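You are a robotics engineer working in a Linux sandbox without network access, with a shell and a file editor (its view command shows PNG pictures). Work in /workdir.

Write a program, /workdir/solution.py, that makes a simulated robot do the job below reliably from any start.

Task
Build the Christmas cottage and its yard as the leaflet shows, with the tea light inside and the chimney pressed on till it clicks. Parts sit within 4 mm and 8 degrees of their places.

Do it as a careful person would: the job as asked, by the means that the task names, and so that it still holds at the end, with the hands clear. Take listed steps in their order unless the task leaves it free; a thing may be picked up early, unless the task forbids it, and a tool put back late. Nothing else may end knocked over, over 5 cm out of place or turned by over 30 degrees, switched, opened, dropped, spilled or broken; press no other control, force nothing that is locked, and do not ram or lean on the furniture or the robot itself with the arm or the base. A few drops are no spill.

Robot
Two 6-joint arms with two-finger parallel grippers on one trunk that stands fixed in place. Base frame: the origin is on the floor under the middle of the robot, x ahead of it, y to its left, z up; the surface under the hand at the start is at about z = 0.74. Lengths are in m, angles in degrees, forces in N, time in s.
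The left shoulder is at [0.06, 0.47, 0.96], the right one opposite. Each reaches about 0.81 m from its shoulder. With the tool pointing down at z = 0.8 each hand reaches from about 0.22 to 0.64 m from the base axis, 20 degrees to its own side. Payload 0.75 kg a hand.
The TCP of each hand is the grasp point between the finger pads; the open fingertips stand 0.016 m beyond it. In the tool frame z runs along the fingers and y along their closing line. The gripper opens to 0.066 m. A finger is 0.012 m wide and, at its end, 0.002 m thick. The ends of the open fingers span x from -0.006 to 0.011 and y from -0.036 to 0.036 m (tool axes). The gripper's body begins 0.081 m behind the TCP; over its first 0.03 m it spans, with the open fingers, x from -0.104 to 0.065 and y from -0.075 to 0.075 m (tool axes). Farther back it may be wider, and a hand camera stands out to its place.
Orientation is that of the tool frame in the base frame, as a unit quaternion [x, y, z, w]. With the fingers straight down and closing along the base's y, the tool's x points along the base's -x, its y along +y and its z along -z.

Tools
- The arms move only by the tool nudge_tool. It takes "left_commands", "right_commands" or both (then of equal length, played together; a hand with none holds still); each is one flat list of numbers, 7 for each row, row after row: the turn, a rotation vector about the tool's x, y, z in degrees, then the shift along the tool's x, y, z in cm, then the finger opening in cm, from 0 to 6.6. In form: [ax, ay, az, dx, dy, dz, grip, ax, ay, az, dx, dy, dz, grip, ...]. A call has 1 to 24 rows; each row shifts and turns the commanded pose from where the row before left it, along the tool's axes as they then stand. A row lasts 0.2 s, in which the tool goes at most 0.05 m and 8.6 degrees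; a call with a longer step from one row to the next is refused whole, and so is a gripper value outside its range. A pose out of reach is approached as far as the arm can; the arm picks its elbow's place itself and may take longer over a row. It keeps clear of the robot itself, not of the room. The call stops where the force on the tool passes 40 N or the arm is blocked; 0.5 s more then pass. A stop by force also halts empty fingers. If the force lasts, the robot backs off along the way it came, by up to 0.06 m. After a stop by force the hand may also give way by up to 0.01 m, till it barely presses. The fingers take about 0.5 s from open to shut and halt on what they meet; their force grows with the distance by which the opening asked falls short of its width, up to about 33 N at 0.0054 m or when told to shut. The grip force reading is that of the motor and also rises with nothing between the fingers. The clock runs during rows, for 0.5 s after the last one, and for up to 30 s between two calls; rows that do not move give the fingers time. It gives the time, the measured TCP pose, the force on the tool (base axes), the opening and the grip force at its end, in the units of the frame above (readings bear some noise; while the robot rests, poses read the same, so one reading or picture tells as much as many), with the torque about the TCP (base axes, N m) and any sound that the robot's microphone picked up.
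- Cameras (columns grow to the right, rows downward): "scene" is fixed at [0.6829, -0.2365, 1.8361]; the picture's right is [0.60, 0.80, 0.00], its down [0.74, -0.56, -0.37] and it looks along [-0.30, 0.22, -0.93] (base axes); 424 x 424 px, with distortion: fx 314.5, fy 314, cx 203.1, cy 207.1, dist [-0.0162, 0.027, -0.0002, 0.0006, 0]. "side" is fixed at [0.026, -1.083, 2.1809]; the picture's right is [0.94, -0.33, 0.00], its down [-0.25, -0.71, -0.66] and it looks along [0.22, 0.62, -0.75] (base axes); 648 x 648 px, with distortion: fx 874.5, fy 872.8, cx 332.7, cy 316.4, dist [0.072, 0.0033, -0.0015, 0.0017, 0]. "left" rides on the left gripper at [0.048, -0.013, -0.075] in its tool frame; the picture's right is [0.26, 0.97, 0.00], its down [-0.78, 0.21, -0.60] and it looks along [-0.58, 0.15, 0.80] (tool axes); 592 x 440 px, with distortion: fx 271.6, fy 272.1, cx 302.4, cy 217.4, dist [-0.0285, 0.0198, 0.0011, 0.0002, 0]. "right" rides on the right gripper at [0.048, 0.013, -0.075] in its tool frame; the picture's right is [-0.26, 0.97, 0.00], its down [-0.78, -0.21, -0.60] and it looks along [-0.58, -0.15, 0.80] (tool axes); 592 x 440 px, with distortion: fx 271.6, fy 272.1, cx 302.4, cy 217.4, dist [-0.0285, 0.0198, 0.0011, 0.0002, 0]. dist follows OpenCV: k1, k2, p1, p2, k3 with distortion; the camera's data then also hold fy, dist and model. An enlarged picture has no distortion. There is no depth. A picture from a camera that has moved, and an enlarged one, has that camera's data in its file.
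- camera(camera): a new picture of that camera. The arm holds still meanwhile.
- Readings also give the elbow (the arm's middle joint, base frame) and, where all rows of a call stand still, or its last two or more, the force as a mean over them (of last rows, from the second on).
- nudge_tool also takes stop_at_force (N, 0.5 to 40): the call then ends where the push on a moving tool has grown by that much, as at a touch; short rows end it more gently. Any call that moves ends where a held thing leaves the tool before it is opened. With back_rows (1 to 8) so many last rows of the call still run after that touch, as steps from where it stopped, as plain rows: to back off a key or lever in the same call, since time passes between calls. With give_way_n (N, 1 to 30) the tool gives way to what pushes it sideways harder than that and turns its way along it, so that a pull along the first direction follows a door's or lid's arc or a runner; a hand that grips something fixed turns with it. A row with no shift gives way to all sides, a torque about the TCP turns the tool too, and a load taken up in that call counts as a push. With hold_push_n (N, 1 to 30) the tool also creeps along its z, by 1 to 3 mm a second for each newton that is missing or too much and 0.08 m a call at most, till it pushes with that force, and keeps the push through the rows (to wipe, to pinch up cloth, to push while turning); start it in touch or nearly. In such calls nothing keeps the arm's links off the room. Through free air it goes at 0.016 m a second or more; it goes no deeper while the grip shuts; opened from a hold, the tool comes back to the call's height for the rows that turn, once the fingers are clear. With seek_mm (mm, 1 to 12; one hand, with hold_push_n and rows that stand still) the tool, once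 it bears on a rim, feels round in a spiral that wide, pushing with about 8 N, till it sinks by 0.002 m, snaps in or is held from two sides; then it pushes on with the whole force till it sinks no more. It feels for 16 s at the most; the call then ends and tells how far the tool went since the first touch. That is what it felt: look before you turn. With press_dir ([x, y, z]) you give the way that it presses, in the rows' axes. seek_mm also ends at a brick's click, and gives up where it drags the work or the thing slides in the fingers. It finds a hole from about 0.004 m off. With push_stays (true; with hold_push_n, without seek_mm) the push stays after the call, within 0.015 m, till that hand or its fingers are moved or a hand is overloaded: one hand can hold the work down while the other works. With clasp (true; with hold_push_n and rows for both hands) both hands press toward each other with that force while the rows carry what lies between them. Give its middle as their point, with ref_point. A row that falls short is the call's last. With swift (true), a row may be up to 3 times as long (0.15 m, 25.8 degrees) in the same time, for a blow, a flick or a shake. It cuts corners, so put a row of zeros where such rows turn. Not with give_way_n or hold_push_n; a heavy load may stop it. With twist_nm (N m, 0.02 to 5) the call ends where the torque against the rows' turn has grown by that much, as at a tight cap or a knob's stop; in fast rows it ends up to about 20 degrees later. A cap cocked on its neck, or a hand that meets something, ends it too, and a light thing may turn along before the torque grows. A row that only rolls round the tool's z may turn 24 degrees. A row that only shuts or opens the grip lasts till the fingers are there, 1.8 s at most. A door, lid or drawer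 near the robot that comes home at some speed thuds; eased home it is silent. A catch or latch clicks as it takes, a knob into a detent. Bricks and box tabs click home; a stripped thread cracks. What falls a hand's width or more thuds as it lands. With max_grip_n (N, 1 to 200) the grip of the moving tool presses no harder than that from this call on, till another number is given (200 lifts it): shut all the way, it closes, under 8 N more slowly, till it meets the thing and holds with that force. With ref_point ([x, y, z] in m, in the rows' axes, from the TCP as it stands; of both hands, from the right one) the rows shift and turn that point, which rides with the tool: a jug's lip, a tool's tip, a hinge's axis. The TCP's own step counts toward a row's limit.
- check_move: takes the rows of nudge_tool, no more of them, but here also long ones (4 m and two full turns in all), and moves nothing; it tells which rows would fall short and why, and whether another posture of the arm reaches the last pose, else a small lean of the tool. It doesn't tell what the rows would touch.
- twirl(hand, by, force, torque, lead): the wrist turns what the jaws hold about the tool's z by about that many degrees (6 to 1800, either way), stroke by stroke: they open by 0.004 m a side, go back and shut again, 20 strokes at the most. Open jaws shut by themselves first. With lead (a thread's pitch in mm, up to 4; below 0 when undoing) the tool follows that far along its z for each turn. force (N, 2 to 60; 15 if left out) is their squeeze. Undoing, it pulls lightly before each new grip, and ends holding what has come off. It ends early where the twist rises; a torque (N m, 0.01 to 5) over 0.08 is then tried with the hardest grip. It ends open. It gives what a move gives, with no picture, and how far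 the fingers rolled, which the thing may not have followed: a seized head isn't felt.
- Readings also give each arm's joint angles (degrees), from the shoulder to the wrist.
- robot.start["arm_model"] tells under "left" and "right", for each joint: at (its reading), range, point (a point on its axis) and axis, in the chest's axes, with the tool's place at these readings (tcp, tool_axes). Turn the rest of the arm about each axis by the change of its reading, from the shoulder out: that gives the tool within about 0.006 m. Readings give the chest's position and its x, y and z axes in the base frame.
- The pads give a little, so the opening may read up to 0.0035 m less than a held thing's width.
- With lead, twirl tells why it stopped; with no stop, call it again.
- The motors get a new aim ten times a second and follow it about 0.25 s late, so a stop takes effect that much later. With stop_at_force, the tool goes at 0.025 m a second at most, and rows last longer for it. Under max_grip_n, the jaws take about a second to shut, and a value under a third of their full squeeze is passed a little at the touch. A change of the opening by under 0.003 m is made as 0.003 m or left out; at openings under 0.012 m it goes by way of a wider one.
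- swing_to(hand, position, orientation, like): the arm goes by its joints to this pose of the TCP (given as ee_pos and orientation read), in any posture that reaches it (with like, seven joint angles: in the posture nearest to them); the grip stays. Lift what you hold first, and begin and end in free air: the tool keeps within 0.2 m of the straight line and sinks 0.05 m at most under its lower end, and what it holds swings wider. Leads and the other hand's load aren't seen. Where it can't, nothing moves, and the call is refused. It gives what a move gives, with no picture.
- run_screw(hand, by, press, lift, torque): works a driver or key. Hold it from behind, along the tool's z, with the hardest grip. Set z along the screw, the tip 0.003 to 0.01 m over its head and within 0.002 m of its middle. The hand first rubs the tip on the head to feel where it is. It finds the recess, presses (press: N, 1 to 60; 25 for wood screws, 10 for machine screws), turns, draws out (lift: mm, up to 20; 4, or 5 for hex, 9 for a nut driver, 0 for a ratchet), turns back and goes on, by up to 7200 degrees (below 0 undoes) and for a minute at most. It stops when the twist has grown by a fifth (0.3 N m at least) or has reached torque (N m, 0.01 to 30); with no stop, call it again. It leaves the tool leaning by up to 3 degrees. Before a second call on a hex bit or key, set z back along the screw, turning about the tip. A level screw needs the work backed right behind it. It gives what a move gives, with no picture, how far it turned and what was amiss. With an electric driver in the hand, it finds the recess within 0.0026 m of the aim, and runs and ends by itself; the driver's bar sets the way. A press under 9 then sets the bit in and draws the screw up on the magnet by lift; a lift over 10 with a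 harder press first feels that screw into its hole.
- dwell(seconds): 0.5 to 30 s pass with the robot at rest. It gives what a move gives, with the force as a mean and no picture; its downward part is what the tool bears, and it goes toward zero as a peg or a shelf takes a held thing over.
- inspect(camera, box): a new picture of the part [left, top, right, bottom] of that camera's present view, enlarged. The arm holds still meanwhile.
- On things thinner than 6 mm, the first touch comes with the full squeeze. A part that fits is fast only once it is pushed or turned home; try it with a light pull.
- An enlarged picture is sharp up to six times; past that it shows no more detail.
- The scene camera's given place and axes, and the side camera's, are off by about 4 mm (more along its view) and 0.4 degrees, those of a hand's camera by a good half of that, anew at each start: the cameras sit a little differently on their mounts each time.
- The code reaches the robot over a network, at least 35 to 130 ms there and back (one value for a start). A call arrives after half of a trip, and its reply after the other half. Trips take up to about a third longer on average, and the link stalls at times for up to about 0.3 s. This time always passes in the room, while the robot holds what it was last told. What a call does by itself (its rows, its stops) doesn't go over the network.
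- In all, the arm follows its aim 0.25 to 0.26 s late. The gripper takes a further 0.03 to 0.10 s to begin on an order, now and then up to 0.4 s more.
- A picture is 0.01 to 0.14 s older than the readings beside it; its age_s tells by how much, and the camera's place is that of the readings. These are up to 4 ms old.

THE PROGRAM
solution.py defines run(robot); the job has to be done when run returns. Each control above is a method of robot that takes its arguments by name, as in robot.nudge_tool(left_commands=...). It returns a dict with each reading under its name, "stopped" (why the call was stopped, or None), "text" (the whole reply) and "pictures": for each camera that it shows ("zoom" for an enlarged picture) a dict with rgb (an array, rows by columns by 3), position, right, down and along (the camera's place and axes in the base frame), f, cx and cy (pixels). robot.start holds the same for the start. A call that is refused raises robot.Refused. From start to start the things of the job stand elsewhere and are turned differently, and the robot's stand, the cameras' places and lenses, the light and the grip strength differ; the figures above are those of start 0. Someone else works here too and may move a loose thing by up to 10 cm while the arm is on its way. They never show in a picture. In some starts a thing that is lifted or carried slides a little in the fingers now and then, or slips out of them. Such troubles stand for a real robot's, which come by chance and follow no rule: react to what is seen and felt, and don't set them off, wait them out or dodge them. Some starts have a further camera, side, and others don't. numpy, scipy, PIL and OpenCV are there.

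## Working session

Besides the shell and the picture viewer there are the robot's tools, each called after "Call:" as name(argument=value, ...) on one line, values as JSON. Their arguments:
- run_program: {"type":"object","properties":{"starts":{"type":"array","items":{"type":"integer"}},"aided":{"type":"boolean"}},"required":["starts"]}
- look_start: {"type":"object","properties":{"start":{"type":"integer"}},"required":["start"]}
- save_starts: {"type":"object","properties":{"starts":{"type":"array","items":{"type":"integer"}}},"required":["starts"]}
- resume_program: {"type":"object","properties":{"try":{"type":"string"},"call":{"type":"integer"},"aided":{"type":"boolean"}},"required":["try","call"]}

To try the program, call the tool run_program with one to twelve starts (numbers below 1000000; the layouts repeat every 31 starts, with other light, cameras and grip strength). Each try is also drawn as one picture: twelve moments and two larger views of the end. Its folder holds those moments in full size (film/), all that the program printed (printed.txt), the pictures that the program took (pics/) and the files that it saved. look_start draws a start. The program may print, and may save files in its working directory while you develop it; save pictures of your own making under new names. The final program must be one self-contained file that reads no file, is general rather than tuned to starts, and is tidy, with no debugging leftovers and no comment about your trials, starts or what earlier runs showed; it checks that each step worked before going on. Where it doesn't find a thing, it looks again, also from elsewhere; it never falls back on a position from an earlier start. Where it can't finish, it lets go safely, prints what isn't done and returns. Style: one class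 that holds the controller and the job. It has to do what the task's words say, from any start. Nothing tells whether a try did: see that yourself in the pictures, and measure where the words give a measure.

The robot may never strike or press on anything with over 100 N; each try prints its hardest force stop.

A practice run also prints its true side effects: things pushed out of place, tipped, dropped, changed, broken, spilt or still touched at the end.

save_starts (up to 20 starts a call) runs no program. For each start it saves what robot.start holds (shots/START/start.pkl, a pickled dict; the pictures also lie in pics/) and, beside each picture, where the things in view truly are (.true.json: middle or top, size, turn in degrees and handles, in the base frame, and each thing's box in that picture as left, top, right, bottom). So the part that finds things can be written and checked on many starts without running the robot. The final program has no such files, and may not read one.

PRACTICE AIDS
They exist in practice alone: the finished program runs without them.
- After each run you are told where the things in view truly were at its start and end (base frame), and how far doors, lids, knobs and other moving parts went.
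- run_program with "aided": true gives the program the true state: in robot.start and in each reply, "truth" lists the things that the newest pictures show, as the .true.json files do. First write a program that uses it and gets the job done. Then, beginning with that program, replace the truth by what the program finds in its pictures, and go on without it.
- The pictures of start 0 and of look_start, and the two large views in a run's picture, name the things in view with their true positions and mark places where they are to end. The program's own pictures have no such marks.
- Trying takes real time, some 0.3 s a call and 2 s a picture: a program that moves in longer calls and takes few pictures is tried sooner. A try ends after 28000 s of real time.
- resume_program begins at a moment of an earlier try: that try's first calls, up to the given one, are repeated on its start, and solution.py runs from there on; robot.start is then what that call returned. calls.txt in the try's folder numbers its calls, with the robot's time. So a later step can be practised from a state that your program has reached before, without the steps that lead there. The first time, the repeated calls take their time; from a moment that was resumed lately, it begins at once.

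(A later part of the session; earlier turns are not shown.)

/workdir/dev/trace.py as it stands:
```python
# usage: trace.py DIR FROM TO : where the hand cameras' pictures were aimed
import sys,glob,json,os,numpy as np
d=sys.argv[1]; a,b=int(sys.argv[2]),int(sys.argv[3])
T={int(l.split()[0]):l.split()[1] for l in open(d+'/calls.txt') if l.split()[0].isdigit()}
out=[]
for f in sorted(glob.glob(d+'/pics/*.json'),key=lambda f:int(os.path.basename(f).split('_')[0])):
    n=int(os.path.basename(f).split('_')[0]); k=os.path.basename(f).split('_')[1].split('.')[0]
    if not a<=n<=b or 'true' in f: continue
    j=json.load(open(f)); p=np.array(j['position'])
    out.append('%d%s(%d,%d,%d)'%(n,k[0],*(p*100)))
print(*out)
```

View /workdir/runs/055_start150/film.png

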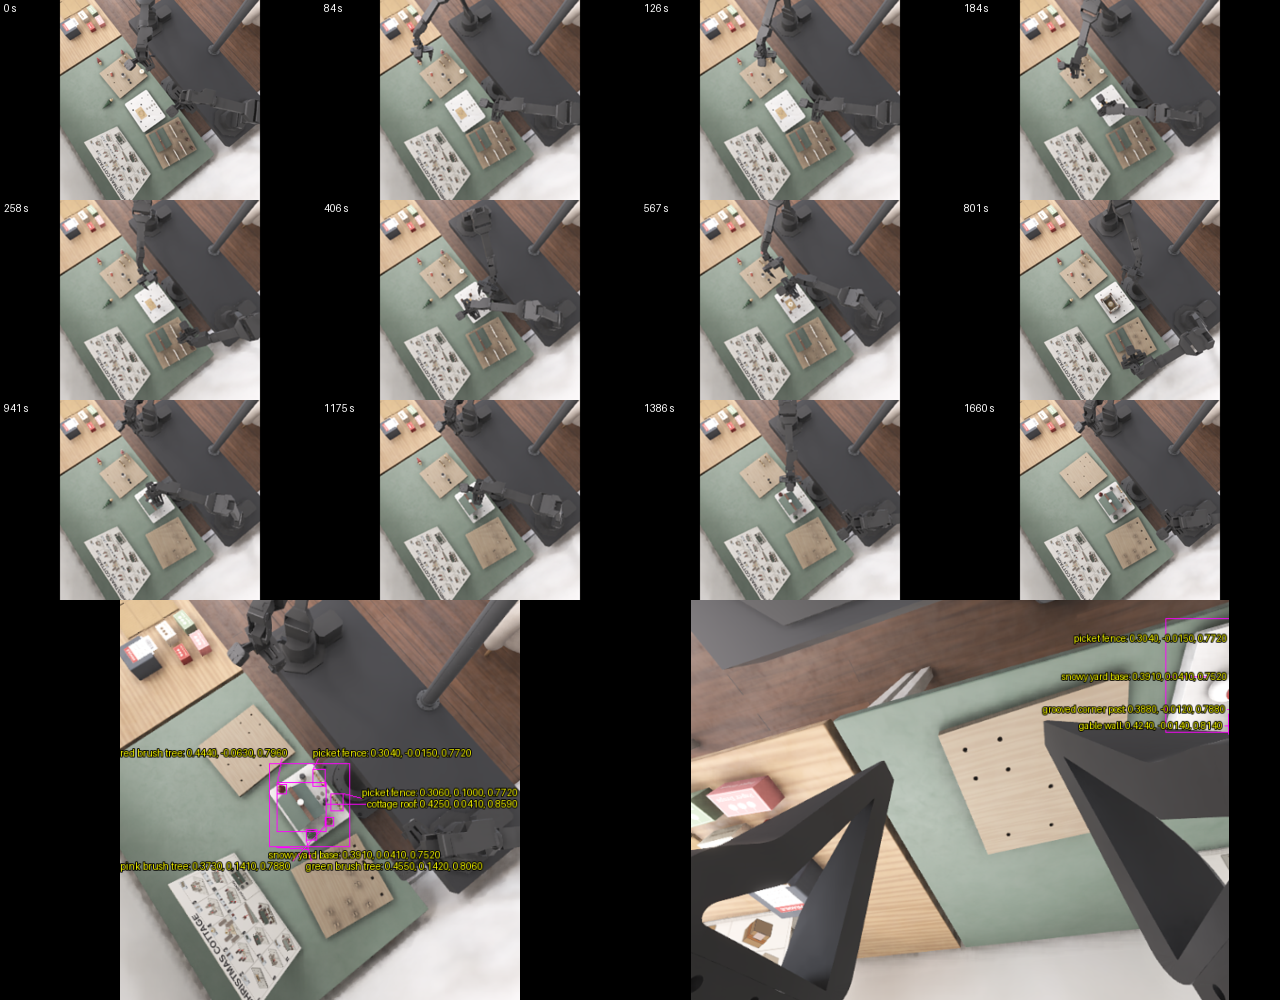

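View /workdir/v/ends1.png

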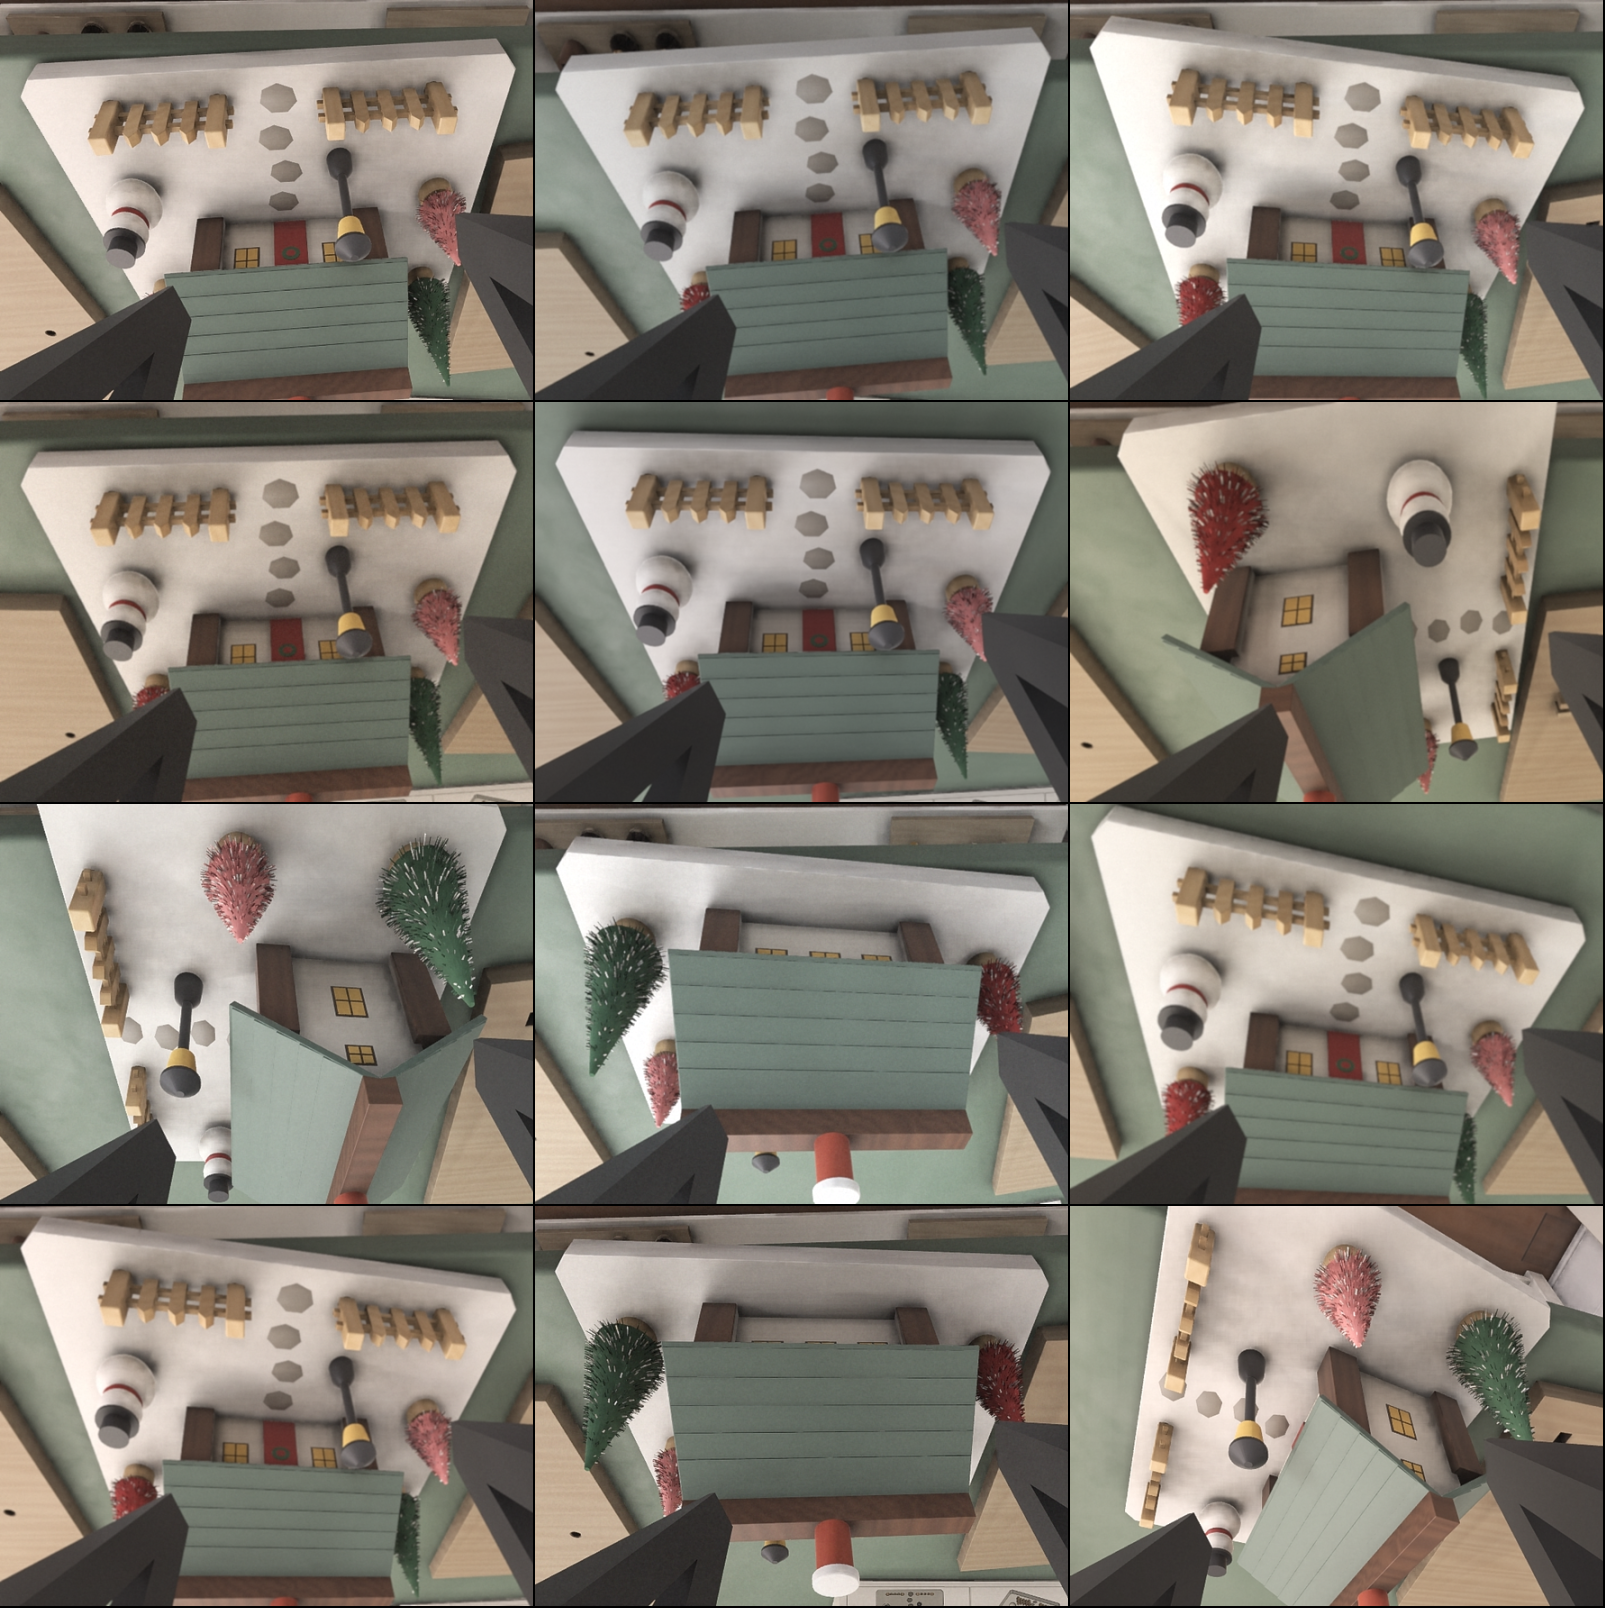

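```bash
cd /workdir && export OMP_NUM_THREADS=1 && awk '$2>900 && $2<985 {printf "%s:%s(%.1f)%s ", $1,$2,$2-p,substr($4,1,3)} {p=$2}' runs/055_start150/calls.txt | fold -w 200; echo; ls runs/055_start150/film; for s in 186 231; do python dev/trace.py runs/055_start$s 880 1200 | tr ' ' '\n' | grep z | tr '\n' ' ' | fold -w 200; echo; done;  python dev/trace.py runs/055_start145 400 530 | tr ' ' '\n' | grep z | tr '\n' ' ' | fold -w 200; echo; python dev/trace.py runs/055_start159 400 540 | tr ' ' '\n' | grep z | tr '\n' ' ' | fold -w 200; cat src/d_control.py | sed -n 1,330p
```

```text
521:900.3(2.4)nud 522:906.2(5.9)nud 523:909.6(3.4)nud 524:909.8(0.2)cam 525:909.9(0.1)cam 526:911.9(2.0)nud 527:912.0(0.1)cam 528:912.1(0.1)ins 529:912.3(0.2)cam 530:912.5(0.2)ins 531:914.2(1.7)nud 53
2:915.3(1.1)nud 533:916.5(1.2)nud 534:918.1(1.6)nud 535:919.3(1.2)nud 536:919.4(0.1)cam 537:919.6(0.2)cam 538:921.7(2.1)nud 539:924.1(2.4)nud 540:924.3(0.2)cam 541:924.4(0.1)ins 542:924.6(0.2)cam 543:
924.7(0.1)ins 544:933.1(8.4)nud 545:936.1(3.0)nud 546:941.0(4.9)nud 547:941.2(0.2)cam 548:941.4(0.2)ins 549:944.3(2.9)nud 550:945.5(1.2)nud 551:946.8(1.3)nud 552:948.2(1.4)nud 553:949.4(1.2)nud 554:95
1.3(1.9)nud 555:953.5(2.2)nud 556:953.9(0.4)cam 557:954.0(0.1)ins 558:969.4(15.4)nud 559:972.6(3.2)nud 560:972.7(0.1)cam 561:972.9(0.2)ins 562:975.5(2.6)nud 563:976.7(1.2)nud 564:977.8(1.1)nud 565:979
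.2(1.4)nud 566:981.0(1.8)nud 567:982.4(1.4)nud 
00_0s.png
01_84s.png
02_126s.png
03_184s.png
04_258s.png
05_406s.png
06_567s.png
07_801s.png
08_941s.png
09_1175s.png
10_1386s.png
11_1660s.png
880z(41,8,91) 908z(48,-11,93) 910z(42,8,91) 928z(48,-11,93) 930z(41,8,92) 933z(52,-24,93) 951z(53,23,94) 953z(40,-6,92) 964z(53,23,94) 966z(40,-6,92) 970z(38,-43,88) 985z(51,23,94) 987z(42,-8,86) 994z
(51,23,94) 995z(42,-8,84) 1002z(51,23,94) 1004z(42,-8,87) 1008z(35,-41,91) 1020z(36,-3,115) 1022z(32,15,111) 1031z(35,-6,120) 1033z(35,11,107) 1042z(52,-12,86) 1044z(45,20,85) 1051z(52,-12,86) 1052z(4
5,20,84) 1059z(52,-12,86) 1061z(45,20,86) 1065z(16,4,101) 1071z(15,4,100) 
894z(47,22,87) 896z(47,-8,86) 904z(47,22,87) 905z(47,-8,84) 909z(47,22,87) 911z(47,-8,88) 917z(44,1,94) 936z(48,-14,94) 938z(41,9,93) 949z(48,-14,94) 951z(41,9,94) 954z(53,-25,92) 971z(51,18,90) 973z(
44,-9,91) 991z(51,17,90) 992z(44,-8,89) 996z(51,17,90) 997z(44,-8,89) 1012z(51,17,90) 1014z(44,-9,91) 1018z(43,-29,88) 1035z(51,22,94) 1037z(44,-11,87) 1051z(51,22,94) 1053z(44,-11,88) 1057z(37,-40,92
) 1069z(38,-5,115) 1071z(33,14,112) 1080z(37,-8,120) 1082z(36,11,107) 1090z(35,-11,100) 1092z(45,19,85) 1105z(35,-11,100) 1107z(44,19,87) 1114z(15,3,101) 1120z(17,1,101) 
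418z(46,-13,93) 420z(35,6,96) 424z(43,21,94) 442z(20,3,92) 444z(45,0,97) 459z(20,3,92) 460z(46,0,90) 464z(20,3,92) 466z(46,0,94) 470z(37,41,94) 488z(14,-3,93) 490z(38,-2,98) 508z(14,-3,93) 510z(38,-1,
93) 514z(40,24,95) 517z(57,41,95) 519z(64,3,197) 522z(57,32,91) 
400z(33,2,100) 418z(4,0,95) 420z(33,1,95) 425z(40,29,94) 441z(32,-11,93) 443z(33,10,97) 461z(32,-11,93) 463z(33,10,93) 466z(39,42,94) 484z(31,-18,93) 486z(41,4,98) 515z(31,-18,93) 516z(41,4,89) 520z(3
1,-18,93) 522z(41,4,93) 526z(39,27,96) 529z(56,44,96) 531z(50,-1,194) 534z(49,27,93) # ---------------------------------------------------------------- the controller and the job

SAG = np.array([[0, 1.45, 0.45, 0, 0.1, 0], [0, 2, 1, 0, 0, 0]]) * DEG                  # at half a metre's reach, and per metre
PLAY = np.array([[0.16, 1.25, 0.4, 0.04, 0.15, 0.12], [0, 1.5, 0.3, 0, 0, 0]]) * DEG  # half the dead band, likewise
BREAKAWAY = np.array([0.15, 0.1, 0.3, 0.3, 0.4, 0.3]) * DEG                           # the step that takes up all the play
SCATTER = np.array([0.05, 0.17, 0.3, 0.1, 0.18, 0.1]) * DEG                           # of the lag, from move to move
STIFFNESS = np.array([43, 265, 227, 10, 37, 10])                                      # N m per radian
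OFFSETS, STAND, LOCAL, MOUNT = (slice(start, start + 6) for start in range(0, 24, 6))
LOCAL_SPREAD = spread_of(1.0, 0.22)
ARM_SPREAD = linalg.block_diag(np.diag((np.array([1, 1, 1, 3, 2.5, 3]) * DEG) ** 2),
                               spread_of(5, 0.4), LOCAL_SPREAD, spread_of(2.5, 0.25))
ARM_DOUBT = 0.02 * ARM_SPREAD * (np.arange(24) < MOUNT.start)
SEATED = spread_of((0.6, 0.6, 0.3), (0.7, 0.7, 1.5))
ROUGHLY = spread_of((12, 12, 0.4), (0.05, 0.05, 4))
WIDE, FULL_SQUEEZE = 0.066, 200
TABLE_TOP = 0.74
FINEST = 0.28 * MM                                            # the size of a pixel past which enlarging is of no use
PADS = np.array([3, 0, 8]) * MM                               # the middle of the pads, in the tool frame
TABLE_GRID = np.stack(np.meshgrid(np.arange(0.1, 1.0, 0.005), np.arange(-0.9, 0.9, 0.005), [TABLE_TOP]), -1)[:, :, 0]
OUTLOOKS = [(0.45, 0.28, 0.42, 55, 12), (0.38, 0.16, 0.32, 70, 40), (0.57, 0.2, 0.34, 58, 30),  # x, y, distance, angles
            (0.38, 0.45, 0.33, 70, 0), (0.62, 0.42, 0.35, 58, 0)]
BENCH = fixture(box("hand", (-300, 165), (-620, 620), (790, 836), False))             # on which the arms stand
NOWHERE = flat(0, 0, -5000)
HANDOVER_COST, STOPOVER_COST, MAKESHIFT_COST, CONE_COST = 5, 5, 5, 3
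FLAT_FOOTED = ("tea light", "chimney", "roof")
PANELS = ("gable", "window wall", "door wall")
TRIES = 7
TOW_FORCE = 9
ATTITUDES = Rotation.from_quat(np.random.default_rng(0).normal(size=(3000, 4))).as_matrix()


def grip_pose(point, depth, spin, tilt):
    """The tool's pose with a point that far from its fingertips. A positive tilt lowers the hand's camera."""
    rotation = turn(Z * spin * DEG) @ turn(-Y * tilt * DEG) @ DOWN
    return pose(rotation, point - rotation @ [PADS[0], 0, 0.017 - depth])


def swivelled(tool, angles):
    """The tool's pose turned about its pads, by a rotation vector in its own axes and in degrees."""
    return tool @ pose(turn(angles * DEG), PADS) @ pose(None, -PADS)


def eye_pose(arm, target, distance, elevation, azimuth):
    """The tool's pose from which its camera sees a target past the fingers."""
    sight = turn(Z * azimuth * DEG) @ turn(Y * elevation * DEG) @ X
    rotation = turn(Z * (azimuth - 15 * SIDE[arm.hand]) * DEG) @ turn(Y * (elevation - 68) * DEG) @ DOWN
    return pose(rotation, target - sight * distance - rotation @ arm.lens[:3, 3])


def part(kind, entry, holds, turns, spins=(0, 180), play=8, gentle=None, ends=()):
    """How a kind of part is handled, from millimetres and degrees.

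    entry: how far over its seat it begins to go in; holds: where it may be taken, each as x, z, its width there,
    the distance from the fingertips and a cost; turns: in how many ways round it fits; spins: from which
    sides it can be taken; play: the room that is left to each open finger; gentle: by their numbers, the squeeze
    for holds that are frail, or on a cone that would be squeezed out; ends: holds from its top to its foot, for
    when it lies, each as z, its length there and the distance from the fingertips.
    """
    tilts = [sign * tilt for tilt in (10, 20, 30, 38, 45, 52, 60, 75, 90, 105, 120, 135, 150) for sign in (1, -1)] + [0]
    ways = [(grip_pose(np.array([x, 0, z]) * MM, depth * MM, spin, tilt), width, cost + ((tilt - 15) / 35) ** 2, rank)
            for rank, (x, z, width, depth, cost) in enumerate(holds) for spin in ((0,) if turns > 4 else spins) for tilt in tilts]
    ways += [(pose(turn(X * side * DEG), Z * z * MM) @ grip_pose(Z * abs(tilt) / 14 * MM, depth * MM, spin, tilt),
              width, 5, len(holds))
             for z, width, depth in ends for spin in (0, 180)
             for side, tilt in ([(90, 0)] if turns > 4 else product((90, -90), (0, 20, -20, 40, -40)))]
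    grips = [Record(pose=tool, width=width * MM, opening=min((width + 2 * play) * MM, WIDE), cost=cost, rank=rank,
                    way=(rank, index), squeeze=(gentle or {}).get(rank, FULL_SQUEEZE), lean=0)
             for index, (tool, width, cost, rank) in enumerate(ways)
             if gap(fingers(tool, (width + 4) * MM), [thing(kind, np.eye(4))], MM) > 0]
    return Record(kind=kind, entry=entry * MM, grips=sorted(grips, key=lambda grip: grip.cost), turns=turns, round=turns > 4)


def altered(record, **changes):
    return Record(**{**vars(record), **changes})


PARTS = {handling.kind: handling for handling in (
    part("post", 15, [(0, 58, 18, 13, 0), (0, 25, 18, 3, 1)], 1, spins=(0, 90, 180, 270)),
    part("gable", 70, [(0, 88, 4, 13, 0), (-20, 68, 4, 9, 1), (20, 68, 4, 9, 1)], 2),
    part("window wall", 70, [(0, 60, 4, 13, 0), *[(x, 62, 4, 9, 1) for x in (-30, 30, -16, 16)]], 2),
    part("door wall", 70, [(0, 63, 4, 13, 0), *[(x, 62, 4, 9, 1) for x in (-30, 30, -16, 16)]], 2),
    part("roof", 12, [(0, 55, 14, 6, 0), (-35, 55, 14, 6, 1), (35, 55, 14, 6, 1)], 2),
    part("fence", 12, [(0, 23, 6, 13, 0), (-28, 25, 9, 9, 1), (28, 25, 9, 9, 1)], 2, ends=[(18, 32, 2)]),
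    part("tea light", 5, [(0, 13.5, 38, 5, 0), (0, 9, 38, 9, 1)], 72, play=7, gentle={0: 12, 1: 12, 2: 12}, ends=[(9, 18, -7)]),
    part("chimney", 12, [(0, 28.5, 21, 7, 0), (0, 13, 17, 5, 1), (0, 6, 17, 5, 1)], 24, ends=[(15.5, 31, 4)]),
    part("green tree", 12, [(0, 20, 41, 7, 0), (0, 64, 25, 9, 0), (0, 88, 15, 8, 1.5), (0, 4, 22, 6, 2)], 24,
         play=9, gentle={1: 10, 2: 10}),
    part("red tree", 12, [(0, 20, 37, 7, 0), (0, 52, 25, 9, 0), (0, 71, 15, 8, 1.5), (0, 4, 22, 6, 2)], 24,
         play=9, gentle={1: 8, 2: 8}),
    part("pink tree", 12, [(0, 20, 33, 7, 0), (0, 40, 25, 9, 0), (0, 58, 14, 6, 5), (0, 4, 22, 6, 2)], 24,
         play=9, gentle={1: 5, 2: 5}),
    part("snowman", 12, [(0, 39, 23, 10, 0), (0, 15, 32, 8, 1), (0, 52, 22, 8, 1)], 24),
    part("lamp", 12, [(0, 76, 19, 11, 0), (0, 7, 15, 5, 1), (0, 38, 5.4, 9, 1)], 24))}
BOARDS = ("base", "board", "rack")
STOCK = {
    "rack": [*[(f"post {index + 1}", "post", (x, -110)) for index, x in enumerate((98, 32, -34, -100))],
             ("gable 1", "gable", (-85, 10)), ("gable 2", "gable", (-85, 85)),
             ("door wall", "door wall", (-65, -50)), ("window wall", "window wall", (65, -50))],
    "board": [("snowman", "snowman", BOARD_HOLES["snowman"]), ("lamp", "lamp", BOARD_HOLES["lamp"]),
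              ("fence 1", "fence", (75, -50)), ("fence 2", "fence", (75, -105))],
}
LOOSE = ("roof", "green tree", "pink tree", "red tree", "tea light", "chimney")
LEAFLET = [                                                   # picture by picture: each part, on what it goes, and where
    [(f"post {index + 1}", "base", flat(x, y, 0, 90 * index)) for index, (x, y) in enumerate(SOCKETS)],
    [("tea light", "base", flat(0, 35))],
    [("gable 1", "base", flat(53, 35, 0, 90)), ("gable 2", "base", flat(-53, 35, 0, 90))],
    [("window wall", "base", flat(0, 72))],
    [("door wall", "base", flat(0, -2))],
    [("roof", "base", flat(0, 35, 62))],
    [("chimney", "roof", flat(0, 0, 60.5))],
    [(name, "base", flat(*YARD_HOLES[name])) for name in ("green tree", "pink tree", "red tree")],
    [(name, "base", flat(*YARD_HOLES[name])) for name in ("snowman", "lamp")],
    [("fence 1", "base", flat(-58, -86)), ("fence 2", "base", flat(58, -86))],
]
STEPS = sum(LEAFLET, [])


def stances(kind):
    """The ways in which a thing may rest: rotations, and for each how deep it sits in a hole."""
    if kind in BOARDS + ("roof",):
        ways = [(yaw, tilt, 0, 0) for yaw in range(0, 360, 10) for tilt in ((0, 12) if kind == "roof" else (0,))]
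    else:
        spins, sink = ((0,) if PARTS[kind].round else (0, 90, 180, 270)), -SHAPES[kind].skin[:, 2].min()
        tilts = [45, 90, 104, 135] + [15] * (kind in PANELS)
        ways = [(yaw, tilt, spin, 0) for yaw in range(0, 360, 20) for tilt in tilts for spin in spins]
        ways += [(yaw, tilt, 0, depth) for yaw in range(0, 360, 360 if PARTS[kind].round else 15)
                 for tilt, depth in ((0, 0), (0, sink), (180, 0))]
    ways = np.array(ways, float)
    return Rotation.from_euler("ZXZ", ways[:, :3], degrees=True).as_matrix(), ways[:, 3]


def ways_round(frame, turns):
    """The poses that a part with that much symmetry can't be told from; a round one's first has its y axis level."""
    start = np.arctan2(frame[2, 1], frame[2, 0]) / DEG if turns > 4 else 0
    return [frame @ flat(0, 0, 0, start + 360 * index / turns) for index in range(turns)]


def fallen_grips(item):
    """Grips for a wall that has fallen over, each with its pose once the wall has come straight between the fingers.

    One finger goes under an edge; or, where the jaws just span the wall, they take it from edge to edge.
    """
    def by_edge(point, inward, side, lean, offset):
        rotation = turn(np.cross(up, inward) * lean * DEG) @ np.c_[np.cross(side * up, inward), side * up, inward]
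        return pose(rotation, point - rotation @ [PADS[0], -side * offset, 0.007])

    body, up, usual = item.shape.solids[0], Y * np.sign(item.pose[2, 1]), PARTS[item.kind].grips[0]
    for plane in body.planes[np.abs(body.planes[:, 1]) < 0.5]:
        ends = body.corners[(body.corners @ plane[:3] + plane[3] > -0.1 * MM) & (body.corners @ up < 0)]
        for share, side, lean in product((0.2, 0.35, 0.5, 0.65, 0.8), (1, -1), range(0, 56, 5)):
            edge = ([share, 1 - share] @ ends, -plane[:3], side)
            yield altered(usual, pose=by_edge(*edge, lean, 0.012), straight=by_edge(*edge, 0, 0.002), opening=0.03, room=MM,
                          rank=-1, cost=(lean / 25) ** 2 + 2 * abs(share - 0.5) - plane[2] + 3 * item.faults[-1])
    for z, spin, tilt in product((48, 35, 60), (90, 270), (0, 15, -15)) if np.ptp(body.corners[:, 0]) < WIDE else ():
        tool = pose(tip_over(Z, up), Z * z * MM) @ grip_pose(Z * abs(tilt) / 14 * MM, 1.7 * MM, spin, tilt)
        yield altered(usual, pose=tool, straight=tool, width=np.ptp(body.corners[:, 0]), opening=WIDE, room=0,
                      rank=-2, cost=5 + abs(z - 48) / 12 + abs(tilt) / 5 + item.faults[-2])


def tipping(first, second):
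    """The twist from one pose to another, apart from any turn about their z axes."""
    return np.r_[second[:3, 3] - first[:3, 3], turn_of(tip_over(first[:3, 2], second[:3, 2]))]


def difference(kind, first, second):
    """The twist from one pose of a thing to another, apart from what its symmetry hides."""
    if kind in PARTS and PARTS[kind].round:
        return tipping(first, second)
    return min((twist_between(frame, second) for frame in ways_round(first, PARTS[kind].turns if kind in PARTS else 1)), key=norm)


def backed(tool, distance):
    return shifted(tool, -distance * tool[:3, 2])


def on_edge(item, rotation):
    """The pose of a thing that is turned like this and just touches the plane z = 0."""
    return pose(rotation, -Z * (item.shape.skin @ rotation[2]).min())


@contextmanager
def supposing(items, shift):
    """For a while, some things are thought to be shifted."""
    frames = [item.pose for item in items]
    for item in items:
        item.pose = shifted(item.pose, shift)
    yield
    for item, frame in zip(items, frames):
        item.pose = frame


class Trouble(Exception):
    """A step did not work."""


class NoWay(Trouble):
    """An arm can't get somewhere without touching something."""


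class Builder:
    """Keeps one joint estimate of the arms' errors and of all things' poses, and builds the kit by it."""

    def __init__(self, robot):
        self.robot, self.spread, self.things, self.fixed, self.arms = robot, np.zeros((0, 0)), {}, [], {}
        self.moment, self.clicked, self.rack_home = 0, False, None
        for hand in SIDE:
            self.arms[hand] = Record(hand=hand, slot=self.allot(ARM_SPREAD), error=np.zeros(24),
                                     joints=None, grip=WIDE, load=None)
        self.scene = Record(slot=self.allot(spread_of(6, 0.4)), error=np.zeros(6))
        self.read(robot.start)
        for hand, arm in self.arms.items():
            self.restart(arm)
            arm.lens = inverse(tool_at(hand, arm.joints)) @ view_of(robot.start["pictures"][hand]).pose

    # ------------------------------------------------------------ the estimate

    def allot(self, spread):
        start = len(self.spread)
        self.spread = linalg.block_diag(self.spread, spread)
        return slice(start, len(self.spread))

    def add(self, name, kind, frame, spread, parent=None):
        item = self.things[name] = thing(kind, frame, name)
        item.slot, item.holder, item.sure, item.done = self.allot(spread), None, parent is not None, False
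        item.faults, item.setbacks = Counter(), 0             # failures of its holds and grips, and since it was last taken
        self.put(item, frame, spread, parent)
        return item

    def rebind(self, item, slopes, spread):
        """From now on the item's error is these slopes times the other errors, plus one of its own."""
        rows = slopes @ self.spread
        self.spread[item.slot], self.spread[:, item.slot] = rows, rows.T
        self.spread[item.slot, item.slot] = rows @ slopes.T + spread

    def put(self, item, frame, spread, parent=None):
        """Notes that the item stands there, as far as its parent stands where it is thought to."""
        self.rebind(item, self.slopes(parent, frame[:3, 3]), spread)
        item.pose, item.parent = frame, parent

    def loosen(self, item, spread):
        """Allows for a move of the item, and with it of all that stands on it."""
        slopes = np.zeros((len(self.spread), 6))
        for other in self.things.values():
            carrier = other
            while carrier and carrier is not item:
                carrier = carrier.parent
            if carrier:
                slopes[other.slot] = lever(other.pose[:3, 3] - item.pose[:3, 3])
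        self.spread += slopes @ spread @ slopes.T

    def slopes(self, body, point):
        """How the errors move a thing, an arm's tool or nothing, as a twist at that point."""
        result = np.zeros((6, len(self.spread)))
        if body is None:
            return result
        if hasattr(body, "hand"):
            _, points, axes = chain(body.hand, body.joints + body.error[OFFSETS])
            result[:, body.slot.start:body.slot.start + 18] = np.c_[
                np.c_[np.cross(axes, point - points), axes].T, lever(point - points[0]), lever(point - body.tool[:3, 3])]
            return result
        result = self.slopes(body.holder, point)
        if body.slot:
            result[:, body.slot] = lever(point - body.pose[:3, 3]) @ both(body.holder.tool[:3, :3] if body.holder else np.eye(3))
        return result

    def camera_slopes(self, shot, point):
        result = self.slopes(shot.arm, point)
        reach = lever(point - shot.views[0].pose[:3, 3])
        if shot.arm:
            result[:, shot.arm.slot.stop - 6:shot.arm.slot.stop] = reach @ both(shot.arm.tool[:3, :3])
        else:
            result[:, self.scene.slot] = reach
        return result

    def correct(self, slopes, expected, change, left):
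        """Takes in a measurement: it changed something that had covariance `expected`, and `left` remains."""
        gain = self.spread @ slopes.T @ np.linalg.inv(expected)
        self.spread -= gain @ (expected - left) @ gain.T
        self.spread = (self.spread + self.spread.T) / 2
        change = gain @ change
        for body in [*self.arms.values(), self.scene]:
            body.error = body.error + change[body.slot]
        for item in self.things.values():
            if not item.holder:
                item.pose = twisted(item.pose, change[item.slot])
            elif PARTS[item.kind].round or item.kind == "post":   # the flat pads tell a post's turn better than pictures do
                item.hold = twisted(item.hold, tipping(item.hold, twisted(item.hold, change[item.slot])))
            else:
                item.hold = twisted(item.hold, change[item.slot])
        self.refresh()

    def stand(self, arm):
        foot = pose(None, shoulder(arm.hand))
        return twisted(foot, arm.error[STAND]) @ inverse(foot)

    def true_tool(self, arm, joints):
        return twisted(self.stand(arm) @ tool_at(arm.hand, joints + arm.error[OFFSETS]), arm.error[LOCAL])

    def joints_to(self, arm, tool):
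        """What the joints read when the tool truly is there, or None where it can't be."""
        joints = joints_for(arm.hand, inverse(self.stand(arm)) @ twisted(tool, -arm.error[LOCAL]))
        return None if joints is None else joints - arm.error[OFFSETS]

    def refresh(self):
        for arm in self.arms.values():
            arm.tool = self.true_tool(arm, arm.joints)
            if arm.load:
                arm.load.pose = arm.tool @ arm.load.hold

    def note_joints(self, arm, reading):
        """Takes in a pose reading. What was known of the arm's local error fades as it moves on.

        Near full stretch, the wrist's errors may tell without those of the other joints, which elsewhere make up for them.
        """
        joints = joints_for(arm.hand, reading)
        if arm.joints is not None:
            bare = tool_at(arm.hand, joints + arm.error[OFFSETS] * [0, 0, 0, 1, 1, 1])
            stretch = np.clip(1.5 - joints[2] / (30 * DEG), 0, 0.5)
            stray = stretch * (twist_between(self.true_tool(arm, joints), bare) + arm.error[LOCAL])
            keep = np.exp(-norm(joints - arm.joints) / 0.8)
            local = slice(arm.slot.start + LOCAL.start, arm.slot.start + LOCAL.stop)
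            arm.error[LOCAL] *= keep
            self.spread[local] *= keep
            self.spread[:, local] *= keep
            self.spread[local, local] += (1 - keep ** 2) * (LOCAL_SPREAD + np.outer(stray, stray))
        arm.joints = joints

    def read(self, reply):
        for hand, arm in self.arms.items():
            self.note_joints(arm, pose(Rotation.from_quat(reply[hand + "_orientation"]).as_matrix(), reply[hand + "_ee_pos"]))
```

```bash
cd /workdir && sed -n 330,540p src/d_control.py
```

```text
            self.note_joints(arm, pose(Rotation.from_quat(reply[hand + "_orientation"]).as_matrix(), reply[hand + "_ee_pos"]))
            arm.opening = reply[hand + "_opening"]
        self.moment += 1
        self.clicked |= any(sound in reply["text"] for sound in ("snap", "click"))
        self.refresh()
        return reply

    def ask(self, control, arm=None, **arguments):
        """Calls one of the robot's controls; `arm` is the one that it moves, if any."""
        try:
            return control(**arguments)
        except self.robot.Refused as refusal:
            if arm:
                self.restart(arm)
            raise Trouble(f"the robot refused: {refusal}") from refusal

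    # ------------------------------------------------------------ looking

    def shoot(self, camera, box=None):
        reply = self.ask(self.robot.inspect, camera=camera, box=box) if box else self.ask(self.robot.camera, camera=camera)
        view = view_of(reply["pictures"]["zoom" if box else camera])
        shot = Record(camera=camera, arm=self.arms.get(camera), views=[view], given=view.pose, moment=self.moment)
        if shot.arm:
            shot.arm.view = view
            self.note_joints(shot.arm, view.pose @ inverse(shot.arm.lens))
            self.refresh()
        return self.aimed(shot)

    def aimed(self, shot):
        """Gives the shot's views the camera's pose and the hands' poses as they are now thought to have been."""
        for view in shot.views:
            if not shot.arm:
                view.pose = twisted(shot.given, self.scene.error)
            if shot.moment == self.moment:
                view.hands = [piece for arm in self.arms.values() for piece in (
                    fingers(arm.tool, arm.opening) if arm is shot.arm else arm_things(arm.hand, arm.tool, arm.opening))]
                if shot.arm:
                    view.pose = shot.arm.tool @ twisted(shot.arm.lens, shot.arm.error[MOUNT])
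        return shot

    def enlarge(self, shot, points):
        """Adds an enlarged picture of those points to the shot."""
        view = shot.views[0]
        pixels = np.clip(project(view, points), 0, view.size - 1)
        finest = FINEST * view.focal[0] / norm(points.mean(0) - view.pose[:3, 3])
        size = view.size * np.clip(((np.ptp(pixels, axis=0) + 24) / view.size).max(), np.clip(finest, 1 / 6, 1), 1)
        corner = np.clip((pixels.min(0) + pixels.max(0) - size) / 2, 0, view.size - size)
        shot.views += self.shoot(shot.camera, [int(edge) for edge in (*corner, *(corner + size))]).views
        return self.aimed(shot)

    def others(self, *spared):
        """The room and all things but these."""
        return [item for item in [*self.things.values(), *self.fixed] if not any(item is other for other in spared)]

    def fit(self, shot, targets, others=None):
        """Finds the edges of some things in the shot, near where they are expected."""
        others, views = others or self.others(*targets), self.aimed(shot).views
        slopes = np.vstack([self.slopes(item, item.pose[:3, 3]) - self.camera_slopes(shot, item.pose[:3, 3])
                            for item in targets])
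        expected = slopes @ self.spread @ slopes.T + np.kron(np.eye(len(targets)), spread_of(0.15, 0.1))
        start = search(views[0], others, targets, expected)
        start = align(views[:1], others, targets, expected, start, (7, 4)).change
        result = align(views, others, targets, expected, start, (5, 2.5) if len(views) > 1 else (2.5,))
        return altered(result, slopes=slopes, expected=expected, share=(result.found + 4) / (result.seen + 4),
                       overall=(result.found.sum() + 15) / (result.seen.sum() + 20))

    def refit(self, shot, targets, result):
        """After a poor fit: tries with more doubt, and keeps that doubt if it gives a good one.

        Where two boards are amiss alike, the arm is to blame.
        """
        boards = sum(seen > 30 for item, seen in zip(targets, result.seen) if item.kind in BOARDS)
        for blame in (False, True)[:2 if shot.arm and boards > 1 else 1]:
            spread = self.spread.copy()
            self.doubt()
            if blame:
                self.spread[shot.arm.slot, shot.arm.slot] += 15 * ARM_DOUBT
            wider = self.fit(shot, targets)
            if wider.overall > max(result.overall + 0.1, 0.8):
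                return wider
            self.spread = spread
        return result

    def observe(self, shot, targets, others=None):
        """Corrects the estimate by the things that show where expected; gives the share of their edges that is found.

        For an arm that is still little known, only a clear fit counts.
        """
        result, turns = self.fit(shot, targets, others), self.slopes(shot.arm, 0 * Z)[3:]
        least = 0.78 if self.fixed and np.trace(turns @ self.spread @ turns.T) > (1.5 * DEG) ** 2 else 0
        if self.fixed and result.overall < 0.75:
            result = self.refit(shot, targets, result)
        shares, whole = {}, result.seen.sum()
        while True:
            shares.update({item.name: share for item, share, seen in zip(targets, result.share, result.seen) if seen >= 12})
            amiss = result.share < 0.48
            if not amiss.any() and result.found.sum() >= max(15, 0.35 * whole) and result.overall > least:
                self.correct(result.slopes, result.expected, result.change, result.spread)
                self.aimed(shot)
                return shares
            targets = [item for item, bad, seen in zip(targets, amiss, result.seen) if amiss.any() and seen and not bad]
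            if not targets:
                return dict.fromkeys(shares, 0)
            result = self.fit(shot, targets, others)

    def observe_all(self, shots, targets=None):
        """Observes some things, or all whose poses are known, in each shot; gives each one's best share."""
        found = [self.observe(shot, targets or [item for item in self.things.values() if item.sure]) for shot in shots]
        return {name: max(shares.get(name, 0) for shares in found) for name in set().union(*found)}

    def calibrate(self, arm):
        """Finds how the hand's camera sits, from the open fingertips in its picture."""
        shot = self.shoot(arm.hand)
        shot.moment, shot.views[0].hands = None, []
        tips = [thing(kind, arm.tool @ pose(None, side * Y * arm.opening / 2))
                for kind, side in (("fingertip", 1), ("other fingertip", -1))]
        for tip in tips:
            tip.holder, tip.slot = arm, None
        self.observe(shot, tips, [thing("backdrop", arm.tool)])

    # ------------------------------------------------------------ moving

    def send(self, arm, aims, rest=0, **options):
        """Plays one row for each of these joint aims, then some that stand still."""
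        rows = []
        for joints in aims:
            step = inverse(arm.command) @ tool_at(arm.hand, joints)
            rows.append(np.round(np.r_[turn_of(step[:3, :3]) / DEG, step[:3, 3] * 100], 2))
            arm.command, arm.aim = arm.command @ pose(turn(rows[-1][:3] * DEG), rows[-1][3:] / 100), joints
        rows = [[*map(float, row), round(arm.grip * 100, 2)] for row in rows + [np.zeros(6)] * rest]
        for start in range(0, len(rows), 24):
            options[arm.hand + "_commands"] = sum(rows[start:start + 24], [])
            reply = self.read(self.ask(self.robot.nudge_tool, arm, **options))
            if reply["stopped"]:
                self.restart(arm)
                break
        for other in self.arms.values():
            if other.load and other.opening < 1 * MM:
                item = self.unload(other, spread_of(20, 20))
                item.faults[item.grip.rank] += 1
                item.sure, item.pose = False, pose(item.pose[:3, :3], [*item.pose[:2, 3], TABLE_TOP])
                raise Trouble(f"the {item.name} slipped out of the fingers")
        return reply

    def unload(self, arm, spread, parent=None):
        item = arm.load
        item.holder = arm.load = None
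        self.put(item, item.pose, spread, parent)
        return item

    def restart(self, arm):
        """At the start and after a stop, the robot's command is about where the tool is."""
        arm.aim, arm.command = arm.joints, tool_at(arm.hand, arm.joints)
        arm.bias, arm.doubt, arm.synced = np.zeros(6), np.full(6, DEG ** 2), False

    def swing(self, arm, goal):
        """Takes the arm through free air to a pose, after which the robot's command is exactly known."""
        joints = joints_for(arm.hand, goal)
        self.read(self.ask(self.robot.swing_to, arm, hand=arm.hand, like=np.insert(joints / DEG, 2, 0).tolist(),
                           position=goal[:3, 3].tolist(), orientation=Rotation.from_matrix(goal[:3, :3]).as_quat().tolist()))
        arm.aim, arm.command, arm.bias, arm.synced = joints, goal, np.zeros(6), True

    def follow(self, arm, path, pace=0.035, rest=1, free=True, **options):
        """Takes the joints' readings along a path, making up for their sag and play; in free air it learns the rest."""
        aims, aim, last, first = [], arm.aim, arm.joints, arm.joints
        for joints in path:
            reach = [1, norm((chain(arm.hand, joints)[1][4] - shoulder(arm.hand))[:2]) - 0.5]
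            way = np.clip((joints - last) / BREAKAWAY, -1, 1)
            goal = joints - arm.bias - reach @ SAG + way * (reach @ PLAY)
            step = twist_between(tool_at(arm.hand, aim), tool_at(arm.hand, goal))
            count = int(max(norm(step[:3]) / pace, norm(step[3:]) / (7 * DEG), norm(goal - aim) / (12 * DEG))) + 1
            aims += [aim + (goal - aim) * (index + 1) / count for index in range(count)]
            aim, last = goal, joints
        reply = self.send(arm, aims, rest, **options)
        if free and not reply["stopped"]:
            arm.doubt += (0.2 * SCATTER) ** 2 + 4 * SCATTER ** 2 * min(norm(last - first), 1)
            gain = arm.doubt / (arm.doubt + SCATTER ** 2 + ((1 - np.abs(way)) * (reach @ PLAY)) ** 2)
            arm.bias, arm.doubt = arm.bias + gain * (arm.joints - last), arm.doubt * (1 - gain)
        return reply

    def line(self, arm, start, goal, pace=0.03):
        """The joints' readings along a straight line of the tool."""
        step = twist_between(start, goal)
        count = int(max(norm(step[:3]) / pace, norm(step[3:]) / (6.5 * DEG))) + 1
        path = [self.joints_to(arm, between(start, goal, index / count)) for index in range(count + 1)]
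        if any(joints is None for joints in path) or np.abs(np.diff(path, axis=0)).max() > 60 * DEG:
            raise Trouble("a place is out of reach")
        return path[1:]

    def move(self, arm, goal, pace=0.03, **options):
        return self.follow(arm, self.line(arm, arm.tool, goal, pace), pace * 1.15, **options)

    def press(self, arm, start, force, shift):
        """Bears down with about that force more than at the aim `start` with a shift, and with none sideways."""
        tool, points, axes = chain(arm.hand, arm.joints)
        start = start + np.linalg.solve(np.c_[np.cross(axes, tool[:3, 3] - points), axes].T, np.r_[shift, 0 * Z])
        goal = start - force * np.cross(axes, carry(tool, PADS) - points)[:, 2] / STIFFNESS
        count = int(norm(twist_between(arm.command, tool_at(arm.hand, goal))[:3]) / 0.005) + 1
        return self.send(arm, [arm.aim + (goal - arm.aim) * (index + 1) / count for index in range(count)], 1)

    def set_grip(self, arm, opening, **options):
        arm.grip = float(np.clip(opening, 0, WIDE))
        return self.send(arm, [], 3, **options)
```

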